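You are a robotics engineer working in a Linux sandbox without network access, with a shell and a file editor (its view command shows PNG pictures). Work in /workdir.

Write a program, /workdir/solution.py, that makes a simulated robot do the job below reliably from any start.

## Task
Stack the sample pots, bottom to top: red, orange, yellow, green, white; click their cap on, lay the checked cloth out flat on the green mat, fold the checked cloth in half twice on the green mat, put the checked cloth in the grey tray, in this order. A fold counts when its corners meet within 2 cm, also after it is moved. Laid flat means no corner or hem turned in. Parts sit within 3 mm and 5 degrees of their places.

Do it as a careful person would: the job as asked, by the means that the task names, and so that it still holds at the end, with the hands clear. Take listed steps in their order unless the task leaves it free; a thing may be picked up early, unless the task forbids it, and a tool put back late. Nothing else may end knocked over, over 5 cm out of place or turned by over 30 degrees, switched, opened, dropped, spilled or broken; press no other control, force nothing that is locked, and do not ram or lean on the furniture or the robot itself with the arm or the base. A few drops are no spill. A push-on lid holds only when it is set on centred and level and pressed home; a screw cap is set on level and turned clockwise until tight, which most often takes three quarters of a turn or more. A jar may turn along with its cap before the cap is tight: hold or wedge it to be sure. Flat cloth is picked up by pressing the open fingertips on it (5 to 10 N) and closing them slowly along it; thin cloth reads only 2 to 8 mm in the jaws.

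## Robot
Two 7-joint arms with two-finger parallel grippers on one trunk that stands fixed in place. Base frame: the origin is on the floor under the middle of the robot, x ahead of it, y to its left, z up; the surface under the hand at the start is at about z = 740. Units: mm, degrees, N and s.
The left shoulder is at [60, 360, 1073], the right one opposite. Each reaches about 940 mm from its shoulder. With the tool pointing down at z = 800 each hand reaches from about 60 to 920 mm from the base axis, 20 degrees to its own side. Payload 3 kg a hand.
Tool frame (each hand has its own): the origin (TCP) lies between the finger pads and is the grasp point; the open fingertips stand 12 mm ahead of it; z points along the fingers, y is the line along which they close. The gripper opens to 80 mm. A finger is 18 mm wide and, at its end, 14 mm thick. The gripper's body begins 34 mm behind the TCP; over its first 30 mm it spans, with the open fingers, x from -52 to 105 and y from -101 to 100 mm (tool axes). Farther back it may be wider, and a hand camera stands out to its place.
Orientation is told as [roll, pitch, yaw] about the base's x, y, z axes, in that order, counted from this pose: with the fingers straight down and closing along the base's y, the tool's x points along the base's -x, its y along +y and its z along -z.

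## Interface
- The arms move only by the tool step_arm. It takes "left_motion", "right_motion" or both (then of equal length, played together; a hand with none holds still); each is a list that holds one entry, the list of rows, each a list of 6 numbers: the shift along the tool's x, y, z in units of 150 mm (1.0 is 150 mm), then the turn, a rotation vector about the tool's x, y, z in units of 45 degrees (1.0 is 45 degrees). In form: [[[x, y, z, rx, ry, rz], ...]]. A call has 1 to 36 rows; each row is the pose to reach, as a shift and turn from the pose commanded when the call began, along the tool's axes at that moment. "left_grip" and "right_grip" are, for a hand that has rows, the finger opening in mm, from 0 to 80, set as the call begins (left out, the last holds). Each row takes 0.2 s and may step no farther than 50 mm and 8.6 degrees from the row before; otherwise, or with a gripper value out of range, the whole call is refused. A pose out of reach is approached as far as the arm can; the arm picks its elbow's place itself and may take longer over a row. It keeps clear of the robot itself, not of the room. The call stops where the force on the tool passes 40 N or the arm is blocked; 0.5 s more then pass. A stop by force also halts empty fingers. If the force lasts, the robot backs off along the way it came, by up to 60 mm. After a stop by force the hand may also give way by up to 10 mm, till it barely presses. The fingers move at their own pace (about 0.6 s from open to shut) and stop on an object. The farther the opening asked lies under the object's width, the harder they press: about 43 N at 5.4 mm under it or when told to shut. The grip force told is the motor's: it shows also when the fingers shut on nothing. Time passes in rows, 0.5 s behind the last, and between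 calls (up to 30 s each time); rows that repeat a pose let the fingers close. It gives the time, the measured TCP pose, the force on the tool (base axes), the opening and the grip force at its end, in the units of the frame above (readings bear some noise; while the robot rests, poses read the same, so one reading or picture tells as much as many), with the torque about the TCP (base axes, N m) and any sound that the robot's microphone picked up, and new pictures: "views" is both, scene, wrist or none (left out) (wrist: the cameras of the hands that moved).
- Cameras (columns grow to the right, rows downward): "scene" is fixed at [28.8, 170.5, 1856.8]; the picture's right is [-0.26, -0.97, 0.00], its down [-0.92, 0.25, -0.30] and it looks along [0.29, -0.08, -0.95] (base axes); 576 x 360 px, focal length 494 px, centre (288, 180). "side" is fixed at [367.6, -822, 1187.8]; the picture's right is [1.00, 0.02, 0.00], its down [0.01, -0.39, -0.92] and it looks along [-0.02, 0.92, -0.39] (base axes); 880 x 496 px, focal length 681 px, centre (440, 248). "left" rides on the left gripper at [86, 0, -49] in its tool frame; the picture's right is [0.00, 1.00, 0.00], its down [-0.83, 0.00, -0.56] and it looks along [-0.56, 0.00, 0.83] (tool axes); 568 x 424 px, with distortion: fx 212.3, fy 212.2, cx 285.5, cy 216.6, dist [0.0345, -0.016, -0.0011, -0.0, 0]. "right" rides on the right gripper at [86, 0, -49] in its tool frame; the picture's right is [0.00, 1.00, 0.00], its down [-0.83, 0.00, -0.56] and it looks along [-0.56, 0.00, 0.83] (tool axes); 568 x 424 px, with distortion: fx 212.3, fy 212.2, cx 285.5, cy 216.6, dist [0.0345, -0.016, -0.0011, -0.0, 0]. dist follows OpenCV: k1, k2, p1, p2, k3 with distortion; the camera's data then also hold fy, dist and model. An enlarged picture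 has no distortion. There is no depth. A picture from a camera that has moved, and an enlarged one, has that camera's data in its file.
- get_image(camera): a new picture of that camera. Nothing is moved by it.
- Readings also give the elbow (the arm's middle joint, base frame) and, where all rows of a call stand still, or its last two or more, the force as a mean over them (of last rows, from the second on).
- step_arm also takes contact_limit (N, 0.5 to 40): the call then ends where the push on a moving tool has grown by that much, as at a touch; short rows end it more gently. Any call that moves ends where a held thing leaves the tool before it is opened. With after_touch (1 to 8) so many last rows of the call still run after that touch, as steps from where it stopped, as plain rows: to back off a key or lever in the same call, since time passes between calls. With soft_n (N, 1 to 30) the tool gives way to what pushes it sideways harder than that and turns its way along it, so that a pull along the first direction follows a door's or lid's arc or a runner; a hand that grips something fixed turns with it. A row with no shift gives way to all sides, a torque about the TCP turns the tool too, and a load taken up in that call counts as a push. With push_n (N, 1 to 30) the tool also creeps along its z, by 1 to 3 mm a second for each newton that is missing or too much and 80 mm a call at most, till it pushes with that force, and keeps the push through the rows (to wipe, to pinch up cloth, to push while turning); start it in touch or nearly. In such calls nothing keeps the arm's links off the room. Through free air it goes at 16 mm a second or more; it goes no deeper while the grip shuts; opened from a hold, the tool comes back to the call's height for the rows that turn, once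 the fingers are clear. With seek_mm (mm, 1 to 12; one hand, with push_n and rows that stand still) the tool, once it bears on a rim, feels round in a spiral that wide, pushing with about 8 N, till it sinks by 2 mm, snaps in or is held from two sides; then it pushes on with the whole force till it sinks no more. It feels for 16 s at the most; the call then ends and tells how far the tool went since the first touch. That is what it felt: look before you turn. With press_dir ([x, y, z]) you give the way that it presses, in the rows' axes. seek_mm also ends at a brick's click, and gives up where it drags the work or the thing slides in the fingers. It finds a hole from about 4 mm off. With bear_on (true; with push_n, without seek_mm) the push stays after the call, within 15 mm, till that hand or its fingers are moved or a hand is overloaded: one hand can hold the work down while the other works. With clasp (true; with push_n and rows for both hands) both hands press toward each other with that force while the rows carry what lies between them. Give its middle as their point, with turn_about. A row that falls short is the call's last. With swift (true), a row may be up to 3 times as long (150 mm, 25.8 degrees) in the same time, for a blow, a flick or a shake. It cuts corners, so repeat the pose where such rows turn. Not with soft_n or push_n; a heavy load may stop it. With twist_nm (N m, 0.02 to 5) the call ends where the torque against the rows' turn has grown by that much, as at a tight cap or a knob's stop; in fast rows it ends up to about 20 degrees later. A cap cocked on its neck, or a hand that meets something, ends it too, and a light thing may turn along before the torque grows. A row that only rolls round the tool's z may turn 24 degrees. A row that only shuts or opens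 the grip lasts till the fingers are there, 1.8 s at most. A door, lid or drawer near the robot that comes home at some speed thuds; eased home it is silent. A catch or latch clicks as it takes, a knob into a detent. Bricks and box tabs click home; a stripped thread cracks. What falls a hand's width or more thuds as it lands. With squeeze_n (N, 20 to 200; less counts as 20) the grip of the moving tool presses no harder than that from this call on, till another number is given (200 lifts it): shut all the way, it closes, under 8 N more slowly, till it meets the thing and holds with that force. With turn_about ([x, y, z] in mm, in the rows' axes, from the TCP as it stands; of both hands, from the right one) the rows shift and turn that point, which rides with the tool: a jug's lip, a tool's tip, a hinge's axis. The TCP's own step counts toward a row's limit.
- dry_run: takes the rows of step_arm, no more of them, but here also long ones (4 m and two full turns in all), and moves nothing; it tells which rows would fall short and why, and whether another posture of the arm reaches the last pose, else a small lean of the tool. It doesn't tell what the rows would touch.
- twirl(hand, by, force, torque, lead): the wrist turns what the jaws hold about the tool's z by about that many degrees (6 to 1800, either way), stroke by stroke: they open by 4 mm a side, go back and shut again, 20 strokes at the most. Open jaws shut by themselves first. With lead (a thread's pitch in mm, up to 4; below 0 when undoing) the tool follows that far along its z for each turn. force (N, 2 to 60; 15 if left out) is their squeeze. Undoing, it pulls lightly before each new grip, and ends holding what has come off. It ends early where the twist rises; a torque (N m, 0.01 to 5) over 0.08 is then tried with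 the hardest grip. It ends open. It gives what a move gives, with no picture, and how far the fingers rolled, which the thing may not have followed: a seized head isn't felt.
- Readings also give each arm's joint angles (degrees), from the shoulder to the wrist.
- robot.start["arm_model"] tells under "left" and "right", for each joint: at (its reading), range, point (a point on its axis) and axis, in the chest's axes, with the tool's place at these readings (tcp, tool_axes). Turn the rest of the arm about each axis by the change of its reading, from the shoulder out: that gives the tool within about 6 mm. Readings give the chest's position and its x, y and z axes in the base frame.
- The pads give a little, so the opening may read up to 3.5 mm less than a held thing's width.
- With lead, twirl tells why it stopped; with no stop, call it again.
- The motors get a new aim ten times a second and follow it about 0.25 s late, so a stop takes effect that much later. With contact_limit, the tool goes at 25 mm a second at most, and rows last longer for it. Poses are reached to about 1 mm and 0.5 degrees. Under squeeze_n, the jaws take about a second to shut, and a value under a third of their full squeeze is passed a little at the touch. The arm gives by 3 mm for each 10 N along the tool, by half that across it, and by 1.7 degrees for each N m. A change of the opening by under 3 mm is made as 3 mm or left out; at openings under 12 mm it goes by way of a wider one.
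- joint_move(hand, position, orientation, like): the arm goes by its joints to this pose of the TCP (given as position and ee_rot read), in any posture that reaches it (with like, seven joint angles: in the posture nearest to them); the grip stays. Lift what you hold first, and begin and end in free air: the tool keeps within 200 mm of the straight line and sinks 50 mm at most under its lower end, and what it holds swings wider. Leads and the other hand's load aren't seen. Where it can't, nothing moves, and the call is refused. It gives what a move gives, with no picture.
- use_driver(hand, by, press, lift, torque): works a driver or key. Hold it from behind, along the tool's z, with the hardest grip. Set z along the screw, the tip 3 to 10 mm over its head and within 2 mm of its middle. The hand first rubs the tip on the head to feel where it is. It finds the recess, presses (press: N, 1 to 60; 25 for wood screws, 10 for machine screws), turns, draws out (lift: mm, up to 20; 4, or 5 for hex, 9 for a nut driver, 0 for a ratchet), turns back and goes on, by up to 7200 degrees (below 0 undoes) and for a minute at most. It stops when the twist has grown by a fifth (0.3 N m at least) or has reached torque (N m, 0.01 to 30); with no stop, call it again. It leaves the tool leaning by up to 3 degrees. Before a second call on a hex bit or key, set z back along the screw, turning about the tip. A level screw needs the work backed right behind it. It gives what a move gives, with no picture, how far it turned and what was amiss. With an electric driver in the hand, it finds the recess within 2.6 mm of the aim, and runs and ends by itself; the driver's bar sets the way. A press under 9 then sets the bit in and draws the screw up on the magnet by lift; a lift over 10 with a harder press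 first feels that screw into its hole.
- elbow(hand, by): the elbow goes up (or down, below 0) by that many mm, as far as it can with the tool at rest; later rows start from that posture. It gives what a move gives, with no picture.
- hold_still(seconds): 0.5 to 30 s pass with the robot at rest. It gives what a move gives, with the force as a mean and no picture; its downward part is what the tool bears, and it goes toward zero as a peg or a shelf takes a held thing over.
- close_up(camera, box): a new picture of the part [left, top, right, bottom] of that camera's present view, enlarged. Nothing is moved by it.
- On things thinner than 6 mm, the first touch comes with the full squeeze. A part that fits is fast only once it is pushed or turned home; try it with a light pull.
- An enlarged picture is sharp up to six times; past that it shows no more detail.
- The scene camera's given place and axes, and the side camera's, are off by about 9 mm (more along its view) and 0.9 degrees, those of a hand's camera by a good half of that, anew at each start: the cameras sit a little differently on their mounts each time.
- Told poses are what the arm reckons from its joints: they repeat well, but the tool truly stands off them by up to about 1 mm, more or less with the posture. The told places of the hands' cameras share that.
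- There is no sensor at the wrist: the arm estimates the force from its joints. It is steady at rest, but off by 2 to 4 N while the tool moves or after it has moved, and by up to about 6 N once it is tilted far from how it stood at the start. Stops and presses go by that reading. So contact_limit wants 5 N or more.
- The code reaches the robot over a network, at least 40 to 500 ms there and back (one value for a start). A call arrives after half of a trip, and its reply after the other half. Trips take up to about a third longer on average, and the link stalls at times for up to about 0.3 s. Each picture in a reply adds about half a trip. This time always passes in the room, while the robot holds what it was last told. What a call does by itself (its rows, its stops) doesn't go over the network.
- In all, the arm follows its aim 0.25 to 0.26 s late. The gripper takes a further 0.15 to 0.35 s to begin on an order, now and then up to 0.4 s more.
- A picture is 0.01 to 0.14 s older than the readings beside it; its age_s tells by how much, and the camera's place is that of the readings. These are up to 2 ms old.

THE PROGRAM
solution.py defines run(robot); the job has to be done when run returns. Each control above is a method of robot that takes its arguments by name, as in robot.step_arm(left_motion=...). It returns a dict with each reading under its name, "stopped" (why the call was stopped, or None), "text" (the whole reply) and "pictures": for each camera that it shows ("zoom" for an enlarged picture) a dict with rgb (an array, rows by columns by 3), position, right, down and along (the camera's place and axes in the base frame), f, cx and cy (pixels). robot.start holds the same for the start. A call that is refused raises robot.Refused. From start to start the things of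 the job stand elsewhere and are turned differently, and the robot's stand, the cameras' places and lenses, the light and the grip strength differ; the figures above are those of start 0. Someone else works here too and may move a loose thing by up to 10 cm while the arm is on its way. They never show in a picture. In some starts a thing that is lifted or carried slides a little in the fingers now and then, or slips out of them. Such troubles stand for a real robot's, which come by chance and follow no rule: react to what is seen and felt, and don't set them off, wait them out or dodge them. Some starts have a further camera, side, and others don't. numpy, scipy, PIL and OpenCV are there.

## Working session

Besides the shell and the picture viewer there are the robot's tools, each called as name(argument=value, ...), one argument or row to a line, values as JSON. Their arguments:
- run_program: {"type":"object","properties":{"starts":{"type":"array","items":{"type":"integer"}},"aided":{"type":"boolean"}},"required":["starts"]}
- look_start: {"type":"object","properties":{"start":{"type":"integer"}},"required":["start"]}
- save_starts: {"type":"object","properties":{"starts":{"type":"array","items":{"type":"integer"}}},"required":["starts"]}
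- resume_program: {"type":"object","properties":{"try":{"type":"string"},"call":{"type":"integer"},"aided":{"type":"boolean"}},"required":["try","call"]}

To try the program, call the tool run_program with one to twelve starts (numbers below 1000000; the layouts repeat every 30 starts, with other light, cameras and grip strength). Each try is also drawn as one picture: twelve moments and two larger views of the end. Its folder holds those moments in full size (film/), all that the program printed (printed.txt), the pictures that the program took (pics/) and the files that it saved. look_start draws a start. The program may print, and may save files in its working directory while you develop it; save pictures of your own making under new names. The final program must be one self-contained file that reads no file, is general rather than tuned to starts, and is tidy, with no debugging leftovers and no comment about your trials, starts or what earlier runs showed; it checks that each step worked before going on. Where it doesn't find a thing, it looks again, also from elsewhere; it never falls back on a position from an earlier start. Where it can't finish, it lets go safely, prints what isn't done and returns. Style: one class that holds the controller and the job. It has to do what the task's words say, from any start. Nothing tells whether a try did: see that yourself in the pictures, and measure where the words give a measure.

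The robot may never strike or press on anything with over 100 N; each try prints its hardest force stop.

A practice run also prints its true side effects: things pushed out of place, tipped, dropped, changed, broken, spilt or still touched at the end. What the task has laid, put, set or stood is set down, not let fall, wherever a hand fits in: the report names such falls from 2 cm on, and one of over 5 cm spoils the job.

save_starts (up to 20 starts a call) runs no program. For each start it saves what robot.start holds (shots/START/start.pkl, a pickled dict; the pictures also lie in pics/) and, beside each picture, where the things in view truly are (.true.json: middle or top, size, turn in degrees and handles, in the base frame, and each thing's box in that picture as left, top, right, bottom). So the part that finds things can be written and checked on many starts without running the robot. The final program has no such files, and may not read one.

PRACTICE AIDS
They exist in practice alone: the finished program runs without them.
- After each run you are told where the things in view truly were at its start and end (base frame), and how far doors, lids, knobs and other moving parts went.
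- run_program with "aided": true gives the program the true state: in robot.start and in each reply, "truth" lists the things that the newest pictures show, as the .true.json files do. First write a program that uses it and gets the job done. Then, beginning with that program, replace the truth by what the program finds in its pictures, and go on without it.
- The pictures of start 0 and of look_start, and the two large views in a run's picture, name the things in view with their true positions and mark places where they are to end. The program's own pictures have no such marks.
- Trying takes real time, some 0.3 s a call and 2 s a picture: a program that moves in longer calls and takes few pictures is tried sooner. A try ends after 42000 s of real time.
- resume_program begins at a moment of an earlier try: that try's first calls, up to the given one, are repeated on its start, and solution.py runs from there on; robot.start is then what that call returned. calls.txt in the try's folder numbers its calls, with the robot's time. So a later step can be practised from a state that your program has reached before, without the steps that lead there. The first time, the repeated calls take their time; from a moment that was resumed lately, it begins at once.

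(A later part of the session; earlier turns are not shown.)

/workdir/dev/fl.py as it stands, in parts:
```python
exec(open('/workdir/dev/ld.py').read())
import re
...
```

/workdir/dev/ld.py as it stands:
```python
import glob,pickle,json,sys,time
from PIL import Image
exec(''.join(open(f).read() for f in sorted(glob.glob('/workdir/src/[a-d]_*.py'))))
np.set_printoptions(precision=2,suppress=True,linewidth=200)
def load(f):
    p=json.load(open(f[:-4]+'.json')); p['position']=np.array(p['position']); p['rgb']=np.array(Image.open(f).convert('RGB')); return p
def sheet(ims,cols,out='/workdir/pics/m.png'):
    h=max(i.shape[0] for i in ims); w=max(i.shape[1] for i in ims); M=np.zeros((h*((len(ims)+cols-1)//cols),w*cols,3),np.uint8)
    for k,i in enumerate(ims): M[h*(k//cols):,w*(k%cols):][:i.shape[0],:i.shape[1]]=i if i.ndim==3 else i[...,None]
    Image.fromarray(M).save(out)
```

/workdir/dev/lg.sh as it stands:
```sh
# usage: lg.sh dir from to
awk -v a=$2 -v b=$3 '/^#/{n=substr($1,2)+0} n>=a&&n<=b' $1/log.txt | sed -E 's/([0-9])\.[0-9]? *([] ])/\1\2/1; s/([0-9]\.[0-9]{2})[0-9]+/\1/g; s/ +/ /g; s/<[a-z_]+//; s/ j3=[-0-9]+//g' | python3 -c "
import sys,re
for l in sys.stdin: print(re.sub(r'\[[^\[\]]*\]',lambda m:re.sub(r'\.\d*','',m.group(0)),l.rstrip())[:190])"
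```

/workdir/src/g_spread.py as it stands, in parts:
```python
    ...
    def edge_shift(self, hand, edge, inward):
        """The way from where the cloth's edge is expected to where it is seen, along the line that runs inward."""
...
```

run_program(
  starts=[60,61,62,63,67,68,69,70,71,75,77,79],
  aided=true,
)

```text
start 60: the program ran to its end; ended at 461 s after 254 calls; force stops 0; side effects: none; picture: runs/053_start60/film.png
truly, at the start (base frame, mm): red sample pot middle [400.0, -55.0, 760.0], turned -60.0 degrees; orange sample pot middle [297.0, -209.0, 760.0], turned -106.0 degrees; yellow sample pot middle [383.0, -254.0, 760.0], turned -173.0 degrees; green sample pot middle [391.0, -165.0, 760.0], turned -12.0 degrees; white sample pot middle [306.0, -25.0, 760.0], turned -89.0 degrees; black pot cap middle [299.0, -120.0, 748.0], turned -164.0 degrees; checked cloth middle [446.0, 252.0, 763.0], its own corners [[419.0, 197.0, 741.0], [489.0, 141.0, 741.0], [401.0, 228.0, 800.0], [364.0, 399.0, 741.0]], 19% lying open; green mat top [498.0, 295.0, 740.0], turned -90.0 degrees; grey tray top [573.0, -145.0, 744.0], turned -90.0 degrees; grey tray middle [573.0, -145.0, 755.0], turned -90.0 degrees
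truly, at the end (base frame, mm): red sample pot middle [400.0, -55.0, 760.0], turned -60.0 degrees; orange sample pot middle [297.0, -209.0, 760.0], turned -106.0 degrees; yellow sample pot middle [383.0, -254.0, 760.0], turned -173.0 degrees; green sample pot middle [391.0, -165.0, 760.0], turned -12.0 degrees; white sample pot middle [306.0, -25.0, 760.0], turned -89.0 degrees; black pot cap middle [299.0, -120.0, 748.0], turned -164.0 degrees; checked cloth middle [480.0, 269.0, 741.0], its own corners [[302.0, 66.0, 748.0], [648.0, 70.0, 750.0], [660.0, 474.0, 743.0], [309.0, 475.0, 749.0]], 99% lying open; green mat top [498.0, 295.0, 740.0], turned -90.0 degrees; grey tray top [573.0, -145.0, 744.0], turned -90.0 degrees; grey tray middle [573.0, -145.0, 755.0], turned -90.0 degrees; yellow t-shirt middle [392.0, 744.0, 770.0], its own corners (two of the hem, then the upper outer ends) [[314.0, 765.0, 742.0], [380.0, 716.0, 744.0], [379.0, 659.0, 741.0], [337.0, 834.0, 741.0]], the middle of its top edge [490.0, 720.0, 749.0], 17% lying open
Stopped, because practice time is over. Not done: laying out and folding the cloth, and putting it in the tray.

start 61: the program ran to its end; ended at 468 s after 252 calls; force stops 0; side effects: none; picture: runs/053_start61/film.png
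truly, at the start (base frame, mm): red sample pot middle [408.0, -1.0, 760.0], turned -73.0 degrees; orange sample pot middle [286.0, -239.0, 760.0], turned -174.0 degrees; yellow sample pot middle [363.0, -256.0, 760.0], turned 92.0 degrees; green sample pot middle [403.0, -148.0, 760.0], turned -98.0 degrees; white sample pot middle [304.0, -26.0, 760.0], turned -91.0 degrees; black pot cap middle [321.0, -100.0, 748.0], turned -170.0 degrees; checked cloth middle [503.0, 198.0, 765.0], its own corners [[478.0, 144.0, 742.0], [548.0, 99.0, 743.0], [448.0, 193.0, 741.0], [447.0, 354.0, 741.0]], 17% lying open; green mat top [498.0, 295.0, 740.0], turned -90.0 degrees; grey tray top [573.0, -145.0, 744.0], turned -90.0 degrees; grey tray middle [573.0, -145.0, 755.0], turned -90.0 degrees
truly, at the end (base frame, mm): red sample pot middle [408.0, -1.0, 760.0], turned -73.0 degrees; orange sample pot middle [286.0, -239.0, 760.0], turned -174.0 degrees; yellow sample pot middle [363.0, -256.0, 760.0], turned 92.0 degrees; green sample pot middle [403.0, -148.0, 760.0], turned -98.0 degrees; white sample pot middle [304.0, -26.0, 760.0], turned -91.0 degrees; black pot cap middle [321.0, -100.0, 748.0], turned -170.0 degrees; checked cloth middle [570.0, 127.0, 744.0], its own corners [[486.0, 225.0, 747.0], [488.0, 217.0, 756.0], [486.0, 228.0, 742.0], [488.0, 232.0, 742.0]], 26% lying open; green mat top [498.0, 295.0, 740.0], turned -90.0 degrees; grey tray top [573.0, -145.0, 744.0], turned -90.0 degrees; grey tray middle [573.0, -145.0, 755.0], turned -90.0 degrees; yellow t-shirt middle [392.0, 744.0, 770.0], its own corners (two of the hem, then the upper outer ends) [[314.0, 765.0, 742.0], [380.0, 716.0, 744.0], [379.0, 659.0, 741.0], [337.0, 834.0, 741.0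]], the middle of its top edge [490.0, 720.0, 749.0], 17% lying open
Stopped, because practice time is over. Not done: laying out and folding the cloth, and putting it in the tray.

start 62: the program ran to its end; ended at 485 s after 274 calls; force stops 0; side effects: none; picture: runs/053_start62/film.png
truly, at the start (base frame, mm): red sample pot middle [412.0, -65.0, 760.0], turned -89.0 degrees; orange sample pot middle [296.0, -201.0, 760.0], turned 169.0 degrees; yellow sample pot middle [384.0, -217.0, 760.0], turned -98.0 degrees; green sample pot middle [394.0, -142.0, 760.0], turned -94.0 degrees; white sample pot middle [321.0, -20.0, 760.0], turned 100.0 degrees; black pot cap middle [318.0, -118.0, 748.0], turned -10.0 degrees; checked cloth middle [439.0, 298.0, 764.0], its own corners [[417.0, 273.0, 741.0], [472.0, 198.0, 742.0], [375.0, 268.0, 753.0], [394.0, 463.0, 742.0]], 16% lying open; green mat top [498.0, 295.0, 740.0], turned -90.0 degrees; grey tray top [573.0, -145.0, 744.0], turned -90.0 degrees; grey tray middle [573.0, -145.0, 755.0], turned -90.0 degrees
truly, at the end (base frame, mm): red sample pot middle [412.0, -65.0, 760.0], turned -89.0 degrees; orange sample pot middle [296.0, -201.0, 760.0], turned 169.0 degrees; yellow sample pot middle [384.0, -217.0, 760.0], turned -98.0 degrees; green sample pot middle [394.0, -142.0, 760.0], turned -94.0 degrees; white sample pot middle [321.0, -20.0, 760.0], turned 100.0 degrees; black pot cap middle [318.0, -118.0, 748.0], turned -10.0 degrees; checked cloth middle [483.0, 212.0, 749.0], its own corners [[329.0, 217.0, 741.0], [387.0, 269.0, 743.0], [643.0, 344.0, 745.0], [570.0, 172.0, 749.0]], 43% lying open; green mat top [498.0, 295.0, 740.0], turned -90.0 degrees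; grey tray top [573.0, -145.0, 744.0], turned -90.0 degrees; grey tray middle [573.0, -145.0, 755.0], turned -90.0 degrees; yellow t-shirt middle [392.0, 744.0, 770.0], its own corners (two of the hem, then the upper outer ends) [[314.0, 765.0, 742.0], [380.0, 716.0, 744.0], [379.0, 659.0, 741.0], [337.0, 834.0, 741.0]], the middle of its top edge [490.0, 720.0, 749.0], 17% lying open
Stopped, because practice time is over. Not done: laying out and folding the cloth, and putting it in the tray.

start 63: the program ran to its end; ended at 476 s after 270 calls; force stops 0; side effects: none; picture: runs/053_start63/film.png
truly, at the start (base frame, mm): red sample pot middle [404.0, -155.0, 760.0], turned -146.0 degrees; orange sample pot middle [307.0, -307.0, 760.0], turned 158.0 degrees; yellow sample pot middle [388.0, -306.0, 760.0], turned -86.0 degrees; green sample pot middle [391.0, -233.0, 760.0], turned -90.0 degrees; white sample pot middle [314.0, -147.0, 760.0], turned 46.0 degrees; black pot cap middle [311.0, -230.0, 748.0], turned 179.0 degrees; checked cloth middle [459.0, 93.0, 766.0], its own corners [[442.0, 54.0, 741.0], [490.0, -5.0, 743.0], [411.0, 74.0, 766.0], [412.0, 249.0, 741.0]], 16% lying open; green mat top [498.0, 195.0, 740.0], turned -90.0 degrees; grey tray top [573.0, -245.0, 744.0], turned -90.0 degrees; grey tray middle [573.0, -245.0, 755.0], turned -90.0 degrees
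truly, at the end (base frame, mm): red sample pot middle [404.0, -155.0, 760.0], turned -146.0 degrees; orange sample pot middle [307.0, -307.0, 760.0], turned 158.0 degrees; yellow sample pot middle [388.0, -306.0, 760.0], turned -86.0 degrees; green sample pot middle [391.0, -233.0, 760.0], turned -90.0 degrees; white sample pot middle [314.0, -147.0, 760.0], turned 46.0 degrees; black pot cap middle [311.0, -230.0, 748.0], turned 179.0 degrees; checked cloth middle [474.0, 239.0, 741.0], its own corners [[652.0, 35.0, 744.0], [302.0, 33.0, 741.0], [296.0, 439.0, 744.0], [643.0, 442.0, 748.0]], 100% lying open; green mat top [498.0, 195.0, 740.0], turned -90.0 degrees; grey tray top [573.0, -245.0, 744.0], turned -90.0 degrees; grey tray middle [573.0, -245.0, 755.0], turned -90.0 degrees; yellow t-shirt middle [392.0, 644.0, 770.0], its own corners (two of the hem, then the upper outer ends) [[314.0, 665.0, 742.0], [380.0, 616.0, 744.0], [379.0, 559.0, 741.0], [337.0, 734.0, 741.0]], the middle of its top edge [490.0, 620.0, 749.0], 17% lying open
Stopped, because practice time is over. Not done: laying out and folding the cloth, and putting it in the tray.

start 67: the program ran to its end; ended at 469 s after 280 calls; force stops 0; side effects: none; picture: runs/053_start67/film.png
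truly, at the start (base frame, mm): red sample pot middle [394.0, 50.0, 760.0], turned 6.0 degrees; orange sample pot middle [303.0, -157.0, 760.0], turned -87.0 degrees; yellow sample pot middle [383.0, -128.0, 760.0], turned -92.0 degrees; green sample pot middle [397.0, -49.0, 760.0], turned 36.0 degrees; white sample pot middle [307.0, 37.0, 760.0], turned -125.0 degrees; black pot cap middle [302.0, -61.0, 748.0], turned 5.0 degrees; checked cloth middle [445.0, 388.0, 763.0], its own corners [[411.0, 348.0, 741.0], [492.0, 271.0, 744.0], [400.0, 348.0, 741.0], [386.0, 559.0, 743.0]], 19% lying open; green mat top [498.0, 395.0, 740.0], turned -90.0 degrees; grey tray top [573.0, -45.0, 744.0], turned -90.0 degrees; grey tray middle [573.0, -45.0, 755.0], turned -90.0 degrees; yellow t-shirt middle [391.0, 845.0, 770.0], its own corners (two of the hem, then the upper outer ends) [[314.0, 866.0, 742.0], [380.0, 816.0, 744.0], [379.0, 759.0, 741.0], [336.0, 934.0, 741.0]], the middle of its top edge [490.0, 820.0, 749.0], 17% lying open
truly, at the end (base frame, mm): red sample pot middle [394.0, 50.0, 760.0], turned 6.0 degrees; orange sample pot middle [303.0, -157.0, 760.0], turned -87.0 degrees; yellow sample pot middle [383.0, -128.0, 760.0], turned -92.0 degrees; green sample pot middle [397.0, -49.0, 760.0], turned 36.0 degrees; white sample pot middle [307.0, 37.0, 760.0], turned -125.0 degrees; black pot cap middle [302.0, -61.0, 748.0], turned 5.0 degrees; checked cloth middle [448.0, 312.0, 744.0], its own corners [[549.0, 82.0, 741.0], [350.0, 170.0, 755.0], [362.0, 526.0, 758.0], [649.0, 469.0, 750.0]], 80% lying open; green mat top [498.0, 395.0, 740.0], turned -90.0 degrees; grey tray top [573.0, -45.0, 744.0], turned -90.0 degrees; grey tray middle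 [573.0, -45.0, 755.0], turned -90.0 degrees; yellow t-shirt middle [391.0, 845.0, 770.0], its own corners (two of the hem, then the upper outer ends) [[314.0, 866.0, 742.0], [380.0, 816.0, 744.0], [379.0, 759.0, 741.0], [336.0, 934.0, 741.0]], the middle of its top edge [490.0, 820.0, 749.0], 17% lying open
Stopped, because practice time is over. Not done: laying out and folding the cloth, and putting it in the tray.

start 68: the program ran to its end; ended at 515 s after 251 calls; force stops 0; side effects: none; picture: runs/053_start68/film.png
truly, at the start (base frame, mm): red sample pot middle [397.0, 17.0, 760.0], turned -23.0 degrees; orange sample pot middle [322.0, -185.0, 760.0], turned -80.0 degrees; yellow sample pot middle [404.0, -174.0, 760.0], turned 61.0 degrees; green sample pot middle [391.0, -77.0, 760.0], turned -114.0 degrees; white sample pot middle [302.0, 39.0, 760.0], turned -103.0 degrees; black pot cap middle [299.0, -55.0, 748.0], turned -153.0 degrees; checked cloth middle [486.0, 278.0, 764.0], its own corners [[459.0, 250.0, 741.0], [525.0, 181.0, 741.0], [432.0, 258.0, 772.0], [423.0, 429.0, 741.0]], 17% lying open; green mat top [498.0, 345.0, 740.0], turned -90.0 degrees; grey tray top [573.0, -95.0, 744.0], turned -90.0 degrees; grey tray middle [573.0, -95.0, 755.0], turned -90.0 degrees
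truly, at the end (base frame, mm): red sample pot middle [394.0, 12.0, 760.0], turned -15.0 degrees; orange sample pot middle [322.0, -185.0, 760.0], turned -80.0 degrees; yellow sample pot middle [404.0, -174.0, 760.0], turned 61.0 degrees; green sample pot middle [391.0, -77.0, 760.0], turned -114.0 degrees; white sample pot middle [299.0, 39.0, 760.0], turned -103.0 degrees; black pot cap middle [299.0, -55.0, 748.0], turned -153.0 degrees; checked cloth middle [435.0, 247.0, 756.0], its own corners [[563.0, 140.0, 741.0], [396.0, 167.0, 760.0], [456.0, 198.0, 746.0], [375.0, 422.0, 744.0]], 23% lying open; green mat top [498.0, 345.0, 740.0], turned -90.0 degrees; grey tray top [573.0, -95.0, 744.0], turned -90.0 degrees; grey tray middle [573.0, -95.0, 755.0], turned -90.0 degrees; yellow t-shirt middle [391.0, 795.0, 770.0], its own corners (two of the hem, then the upper outer ends) [[314.0, 816.0, 742.0], [380.0, 766.0, 744.0], [379.0, 709.0, 741.0], [336.0, 884.0, 741.0]], the middle of its top edge [490.0, 770.0, 749.0], 17% lying open
Stopped, because practice time is over. Not done: laying out and folding the cloth, and putting it in the tray.

start 69: the program ran to its end; ended at 478 s after 239 calls; force stops 0; side effects: none; picture: runs/053_start69/film.png
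truly, at the start (base frame, mm): red sample pot middle [386.0, 20.0, 760.0], turned -73.0 degrees; orange sample pot middle [315.0, -199.0, 760.0], turned 72.0 degrees; yellow sample pot middle [406.0, -162.0, 760.0], turned -93.0 degrees; green sample pot middle [413.0, -77.0, 760.0], turned -88.0 degrees; white sample pot middle [262.0, 60.0, 760.0], turned 131.0 degrees; black pot cap middle [288.0, -67.0, 748.0], turned -142.0 degrees; checked cloth middle [490.0, 308.0, 764.0], its own corners [[453.0, 265.0, 741.0], [519.0, 190.0, 741.0], [453.0, 317.0, 784.0], [506.0, 480.0, 741.0]], 19% lying open; grey tray top [573.0, -95.0, 744.0], turned -90.0 degrees; grey tray middle [573.0, -95.0, 755.0], turned -90.0 degrees
truly, at the end (base frame, mm): red sample pot middle [376.0, 10.0, 760.0], turned -60.0 degrees; orange sample pot middle [315.0, -199.0, 760.0], turned 72.0 degrees; yellow sample pot middle [406.0, -162.0, 760.0], turned -93.0 degrees; green sample pot middle [413.0, -77.0, 760.0], turned -88.0 degrees; white sample pot middle [262.0, 60.0, 760.0], turned 131.0 degrees; black pot cap middle [288.0, -67.0, 748.0], turned -142.0 degrees; checked cloth middle [514.0, 290.0, 741.0], its own corners [[680.0, 82.0, 744.0], [334.0, 87.0, 741.0], [341.0, 495.0, 741.0], [680.0, 479.0, 746.0]], 99% lying open; green mat top [498.0, 345.0, 740.0], turned -90.0 degrees; grey tray top [573.0, -95.0, 744.0], turned -90.0 degrees; grey tray middle [573.0, -95.0, 755.0], turned -90.0 degrees; yellow t-shirt middle [391.0, 795.0, 770.0], its own corners (two of the hem, then the upper outer ends) [[314.0, 816.0, 742.0], [380.0, 766.0, 744.0], [379.0, 709.0, 741.0], [336.0, 884.0, 741.0]], the middle of its top edge [490.0, 770.0, 749.0], 17% lying open
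Stopped, because practice time is over. Not done: laying out and folding the cloth, and putting it in the tray.

start 70: the program ran to its end; ended at 470 s after 243 calls; force stops 0; side effects: none; picture: runs/053_start70/film.png
truly, at the start (base frame, mm): red sample pot middle [381.0, -111.0, 760.0], turned 122.0 degrees; orange sample pot middle [314.0, -329.0, 760.0], turned 170.0 degrees; yellow sample pot middle [397.0, -328.0, 760.0], turned -89.0 degrees; green sample pot middle [403.0, -243.0, 760.0], turned 41.0 degrees; white sample pot middle [288.0, -123.0, 760.0], turned 13.0 degrees; black pot cap middle [271.0, -242.0, 748.0], turned -64.0 degrees; checked cloth middle [443.0, 205.0, 763.0], its own corners [[420.0, 169.0, 741.0], [469.0, 107.0, 746.0], [404.0, 223.0, 764.0], [417.0, 388.0, 743.0]], 19% lying open; green mat top [498.0, 195.0, 740.0], turned -90.0 degrees; grey tray top [573.0, -245.0, 744.0], turned -90.0 degrees; grey tray middle [573.0, -245.0, 755.0], turned -90.0 degrees
truly, at the end (base frame, mm): red sample pot middle [381.0, -111.0, 760.0], turned 122.0 degrees; orange sample pot middle [314.0, -329.0, 760.0], turned 170.0 degrees; yellow sample pot middle [397.0, -328.0, 760.0], turned -89.0 degrees; green sample pot middle [403.0, -243.0, 760.0], turned 41.0 degrees; white sample pot middle [288.0, -123.0, 760.0], turned 13.0 degrees; black pot cap middle [271.0, -242.0, 748.0], turned -64.0 degrees; checked cloth middle [525.0, 186.0, 742.0], its own corners [[333.0, 2.0, 743.0], [666.0, 2.0, 759.0], [719.0, 358.0, 754.0], [382.0, 400.0, 756.0]], 97% lying open; green mat top [498.0, 195.0, 740.0], turned -90.0 degrees; grey tray top [573.0, -245.0, 744.0], turned -90.0 degrees; grey tray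 middle [573.0, -245.0, 755.0], turned -90.0 degrees; yellow t-shirt middle [392.0, 644.0, 770.0], its own corners (two of the hem, then the upper outer ends) [[314.0, 665.0, 742.0], [380.0, 616.0, 744.0], [379.0, 559.0, 741.0], [337.0, 734.0, 741.0]], the middle of its top edge [490.0, 620.0, 749.0], 17% lying open
Stopped, because practice time is over. Not done: laying out and folding the cloth, and putting it in the tray.

start 71: the program ran to its end; ended at 479 s after 281 calls; force stops 1, the hardest at 47 N; side effects: cloth tray was pushed out of place; picture: runs/053_start71/film.png
truly, at the start (base frame, mm): red sample pot middle [389.0, 85.0, 760.0], turned 9.0 degrees; orange sample pot middle [332.0, -127.0, 760.0], turned 19.0 degrees; yellow sample pot middle [414.0, -115.0, 760.0], turned 77.0 degrees; green sample pot middle [395.0, -20.0, 760.0], turned -93.0 degrees; white sample pot middle [312.0, 87.0, 760.0], turned -88.0 degrees; black pot cap middle [297.0, 5.0, 748.0], turned 179.0 degrees; checked cloth middle [515.0, 342.0, 766.0], its own corners [[478.0, 311.0, 741.0], [527.0, 231.0, 744.0], [480.0, 369.0, 741.0], [505.0, 519.0, 741.0]], 18% lying open; green mat top [498.0, 395.0, 740.0], turned -90.0 degrees; grey tray top [573.0, -45.0, 744.0], turned -90.0 degrees; grey tray middle [573.0, -45.0, 755.0], turned -90.0 degrees
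truly, at the end (base frame, mm): red sample pot middle [338.0, 14.0, 760.0], turned 5.0 degrees; orange sample pot middle [332.0, -127.0, 760.0], turned 19.0 degrees; yellow sample pot middle [411.0, -115.0, 760.0], turned 79.0 degrees; green sample pot middle [395.0, -20.0, 760.0], turned -93.0 degrees; white sample pot middle [285.0, 83.0, 760.0], turned -110.0 degrees; black pot cap middle [282.0, -7.0, 749.0], turned 172.0 degrees; checked cloth middle [472.0, 342.0, 742.0], its own corners [[646.0, 139.0, 747.0], [290.0, 142.0, 741.0], [299.0, 526.0, 755.0], [622.0, 524.0, 750.0]], 96% lying open; green mat top [498.0, 395.0, 740.0], turned -90.0 degrees; grey tray top [545.0, 5.0, 744.0], turned -86.0 degrees; grey tray middle [545.0, 5.0, 755.0], turned -86.0 degrees; yellow t-shirt middle [392.0, 844.0, 770.0], its own corners (two of the hem, then the upper outer ends) [[314.0, 865.0, 742.0], [381.0, 816.0, 744.0], [380.0, 759.0, 741.0], [337.0, 934.0, 741.0]], the middle of its top edge [490.0, 820.0, 749.0], 17% lying open
Stopped, because practice time is over. Not done: laying out and folding the cloth, and putting it in the tray.

start 75: the program ran to its end; ended at 511 s after 251 calls; force stops 4, the hardest at 64 N; side effects: none; picture: runs/053_start75/film.png
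truly, at the start (base frame, mm): red sample pot middle [401.0, -118.0, 760.0], turned -76.0 degrees; orange sample pot middle [314.0, -325.0, 760.0], turned -94.0 degrees; yellow sample pot middle [399.0, -311.0, 760.0], turned -105.0 degrees; green sample pot middle [391.0, -213.0, 760.0], turned -176.0 degrees; white sample pot middle [299.0, -105.0, 760.0], turned 33.0 degrees; black pot cap middle [300.0, -225.0, 748.0], turned 90.0 degrees; checked cloth middle [437.0, 205.0, 765.0], its own corners [[424.0, 166.0, 741.0], [497.0, 114.0, 742.0], [389.0, 197.0, 773.0], [390.0, 382.0, 741.0]], 18% lying open; green mat top [498.0, 195.0, 740.0], turned -90.0 degrees; grey tray top [573.0, -245.0, 744.0], turned -90.0 degrees; grey tray middle [573.0, -245.0, 755.0], turned -90.0 degrees; yellow t-shirt middle [392.0, 644.0, 770.0], its own corners (two of the hem, then the upper outer ends) [[314.0, 665.0, 742.0], [380.0, 616.0, 744.0], [379.0, 559.0, 741.0], [337.0, 734.0, 741.0]], the middle of its top edge [490.0, 620.0, 749.0], 17% lying open
truly, at the end (base frame, mm): red sample pot middle [401.0, -118.0, 760.0], turned -76.0 degrees; orange sample pot middle [314.0, -325.0, 760.0], turned -94.0 degrees; yellow sample pot middle [399.0, -311.0, 760.0], turned -105.0 degrees; green sample pot middle [391.0, -213.0, 760.0], turned -176.0 degrees; white sample pot middle [299.0, -105.0, 760.0], turned 33.0 degrees; black pot cap middle [300.0, -225.0, 748.0], turned 90.0 degrees; checked cloth middle [453.0, 195.0, 755.0], its own corners [[500.0, 121.0, 745.0], [356.0, 189.0, 751.0], [530.0, 227.0, 741.0], [347.0, 320.0, 741.0]], 21% lying open; green mat top [498.0, 195.0, 740.0], turned -90.0 degrees; grey tray top [573.0, -245.0, 744.0], turned -90.0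 degrees; grey tray middle [573.0, -245.0, 755.0], turned -90.0 degrees; yellow t-shirt middle [392.0, 644.0, 770.0], its own corners (two of the hem, then the upper outer ends) [[314.0, 665.0, 742.0], [380.0, 616.0, 744.0], [379.0, 559.0, 741.0], [337.0, 734.0, 741.0]], the middle of its top edge [490.0, 620.0, 749.0], 17% lying open
Stopped, because practice time is over. Not done: laying out and folding the cloth, and putting it in the tray.

start 77: the program ran to its end; ended at 489 s after 276 calls; force stops 0; side effects: none; picture: runs/053_start77/film.png
truly, at the start (base frame, mm): red sample pot middle [358.0, 24.0, 760.0], turned 55.0 degrees; orange sample pot middle [312.0, -261.0, 760.0], turned -86.0 degrees; yellow sample pot middle [401.0, -260.0, 760.0], turned 1.0 degrees; green sample pot middle [390.0, -76.0, 760.0], turned 138.0 degrees; white sample pot middle [299.0, -64.0, 760.0], turned 115.0 degrees; black pot cap middle [351.0, -174.0, 748.0], turned 33.0 degrees; checked cloth middle [454.0, 192.0, 763.0], its own corners [[422.0, 160.0, 741.0], [488.0, 89.0, 752.0], [403.0, 173.0, 741.0], [408.0, 360.0, 741.0]], 18% lying open; green mat top [498.0, 245.0, 740.0], turned -90.0 degrees; grey tray top [573.0, -195.0, 744.0], turned -90.0 degrees; grey tray middle [573.0, -195.0, 755.0], turned -90.0 degrees
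truly, at the end (base frame, mm): red sample pot middle [285.0, 7.0, 760.0], turned 62.0 degrees; orange sample pot middle [312.0, -261.0, 760.0], turned -86.0 degrees; yellow sample pot middle [401.0, -260.0, 760.0], turned 1.0 degrees; green sample pot middle [390.0, -76.0, 760.0], turned 138.0 degrees; white sample pot middle [299.0, -64.0, 760.0], turned 115.0 degrees; black pot cap middle [351.0, -174.0, 748.0], turned 33.0 degrees; checked cloth middle [572.0, -199.0, 750.0], its own corners [[492.0, -104.0, 758.0], [484.0, -120.0, 750.0], [488.0, -93.0, 745.0], [494.0, -97.0, 761.0]], 26% lying open; green mat top [498.0, 245.0, 740.0], turned -90.0 degrees; grey tray top [573.0, -195.0, 744.0], turned -90.0 degrees; grey tray middle [573.0, -195.0, 755.0], turned -90.0 degrees; yellow t-shirt middle [391.0, 695.0, 770.0], its own corners (two of the hem, then the upper outer ends) [[314.0, 716.0, 742.0], [380.0, 666.0, 744.0], [379.0, 609.0, 741.0], [336.0, 784.0, 741.0]], the middle of its top edge [490.0, 670.0, 749.0], 17% lying open

start 79: the program ran to its end; ended at 489 s after 242 calls; force stops 0; side effects: none; picture: runs/053_start79/film.png
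truly, at the start (base frame, mm): red sample pot middle [381.0, 46.0, 760.0], turned -79.0 degrees; orange sample pot middle [320.0, -136.0, 760.0], turned -97.0 degrees; yellow sample pot middle [410.0, -118.0, 760.0], turned 92.0 degrees; green sample pot middle [381.0, -33.0, 760.0], turned -94.0 degrees; white sample pot middle [299.0, 30.0, 760.0], turned 19.0 degrees; black pot cap middle [305.0, -48.0, 748.0], turned -99.0 degrees; checked cloth middle [419.0, 318.0, 766.0], its own corners [[392.0, 267.0, 741.0], [475.0, 218.0, 742.0], [384.0, 277.0, 785.0], [322.0, 428.0, 741.0]], 16% lying open; green mat top [498.0, 395.0, 740.0], turned -90.0 degrees; grey tray top [573.0, -45.0, 744.0], turned -90.0 degrees; grey tray middle [573.0, -45.0, 755.0], turned -90.0 degrees
truly, at the end (base frame, mm): red sample pot middle [381.0, 46.0, 760.0], turned -79.0 degrees; orange sample pot middle [320.0, -136.0, 760.0], turned -97.0 degrees; yellow sample pot middle [410.0, -118.0, 760.0], turned 92.0 degrees; green sample pot middle [381.0, -33.0, 760.0], turned -94.0 degrees; white sample pot middle [299.0, 30.0, 760.0], turned 19.0 degrees; black pot cap middle [305.0, -48.0, 748.0], turned -99.0 degrees; checked cloth middle [492.0, 328.0, 742.0], its own corners [[319.0, 118.0, 741.0], [651.0, 141.0, 741.0], [657.0, 536.0, 753.0], [322.0, 533.0, 746.0]], 97% lying open; green mat top [498.0, 395.0, 740.0], turned -90.0 degrees; grey tray top [573.0, -45.0, 744.0], turned -90.0 degrees; grey tray middle [573.0, -45.0, 755.0], turned -90.0 degrees; yellow t-shirt middle [391.0, 845.0, 770.0], its own corners (two of the hem, then the upper outer ends) [[314.0, 866.0, 742.0], [380.0, 816.0, 744.0], [379.0, 759.0, 741.0], [336.0, 934.0, 741.0]], the middle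 of its top edge [490.0, 820.0, 749.0], 17% lying open
Stopped, because practice time is over. Not done: laying out and folding the cloth, and putting it in the tray.
```

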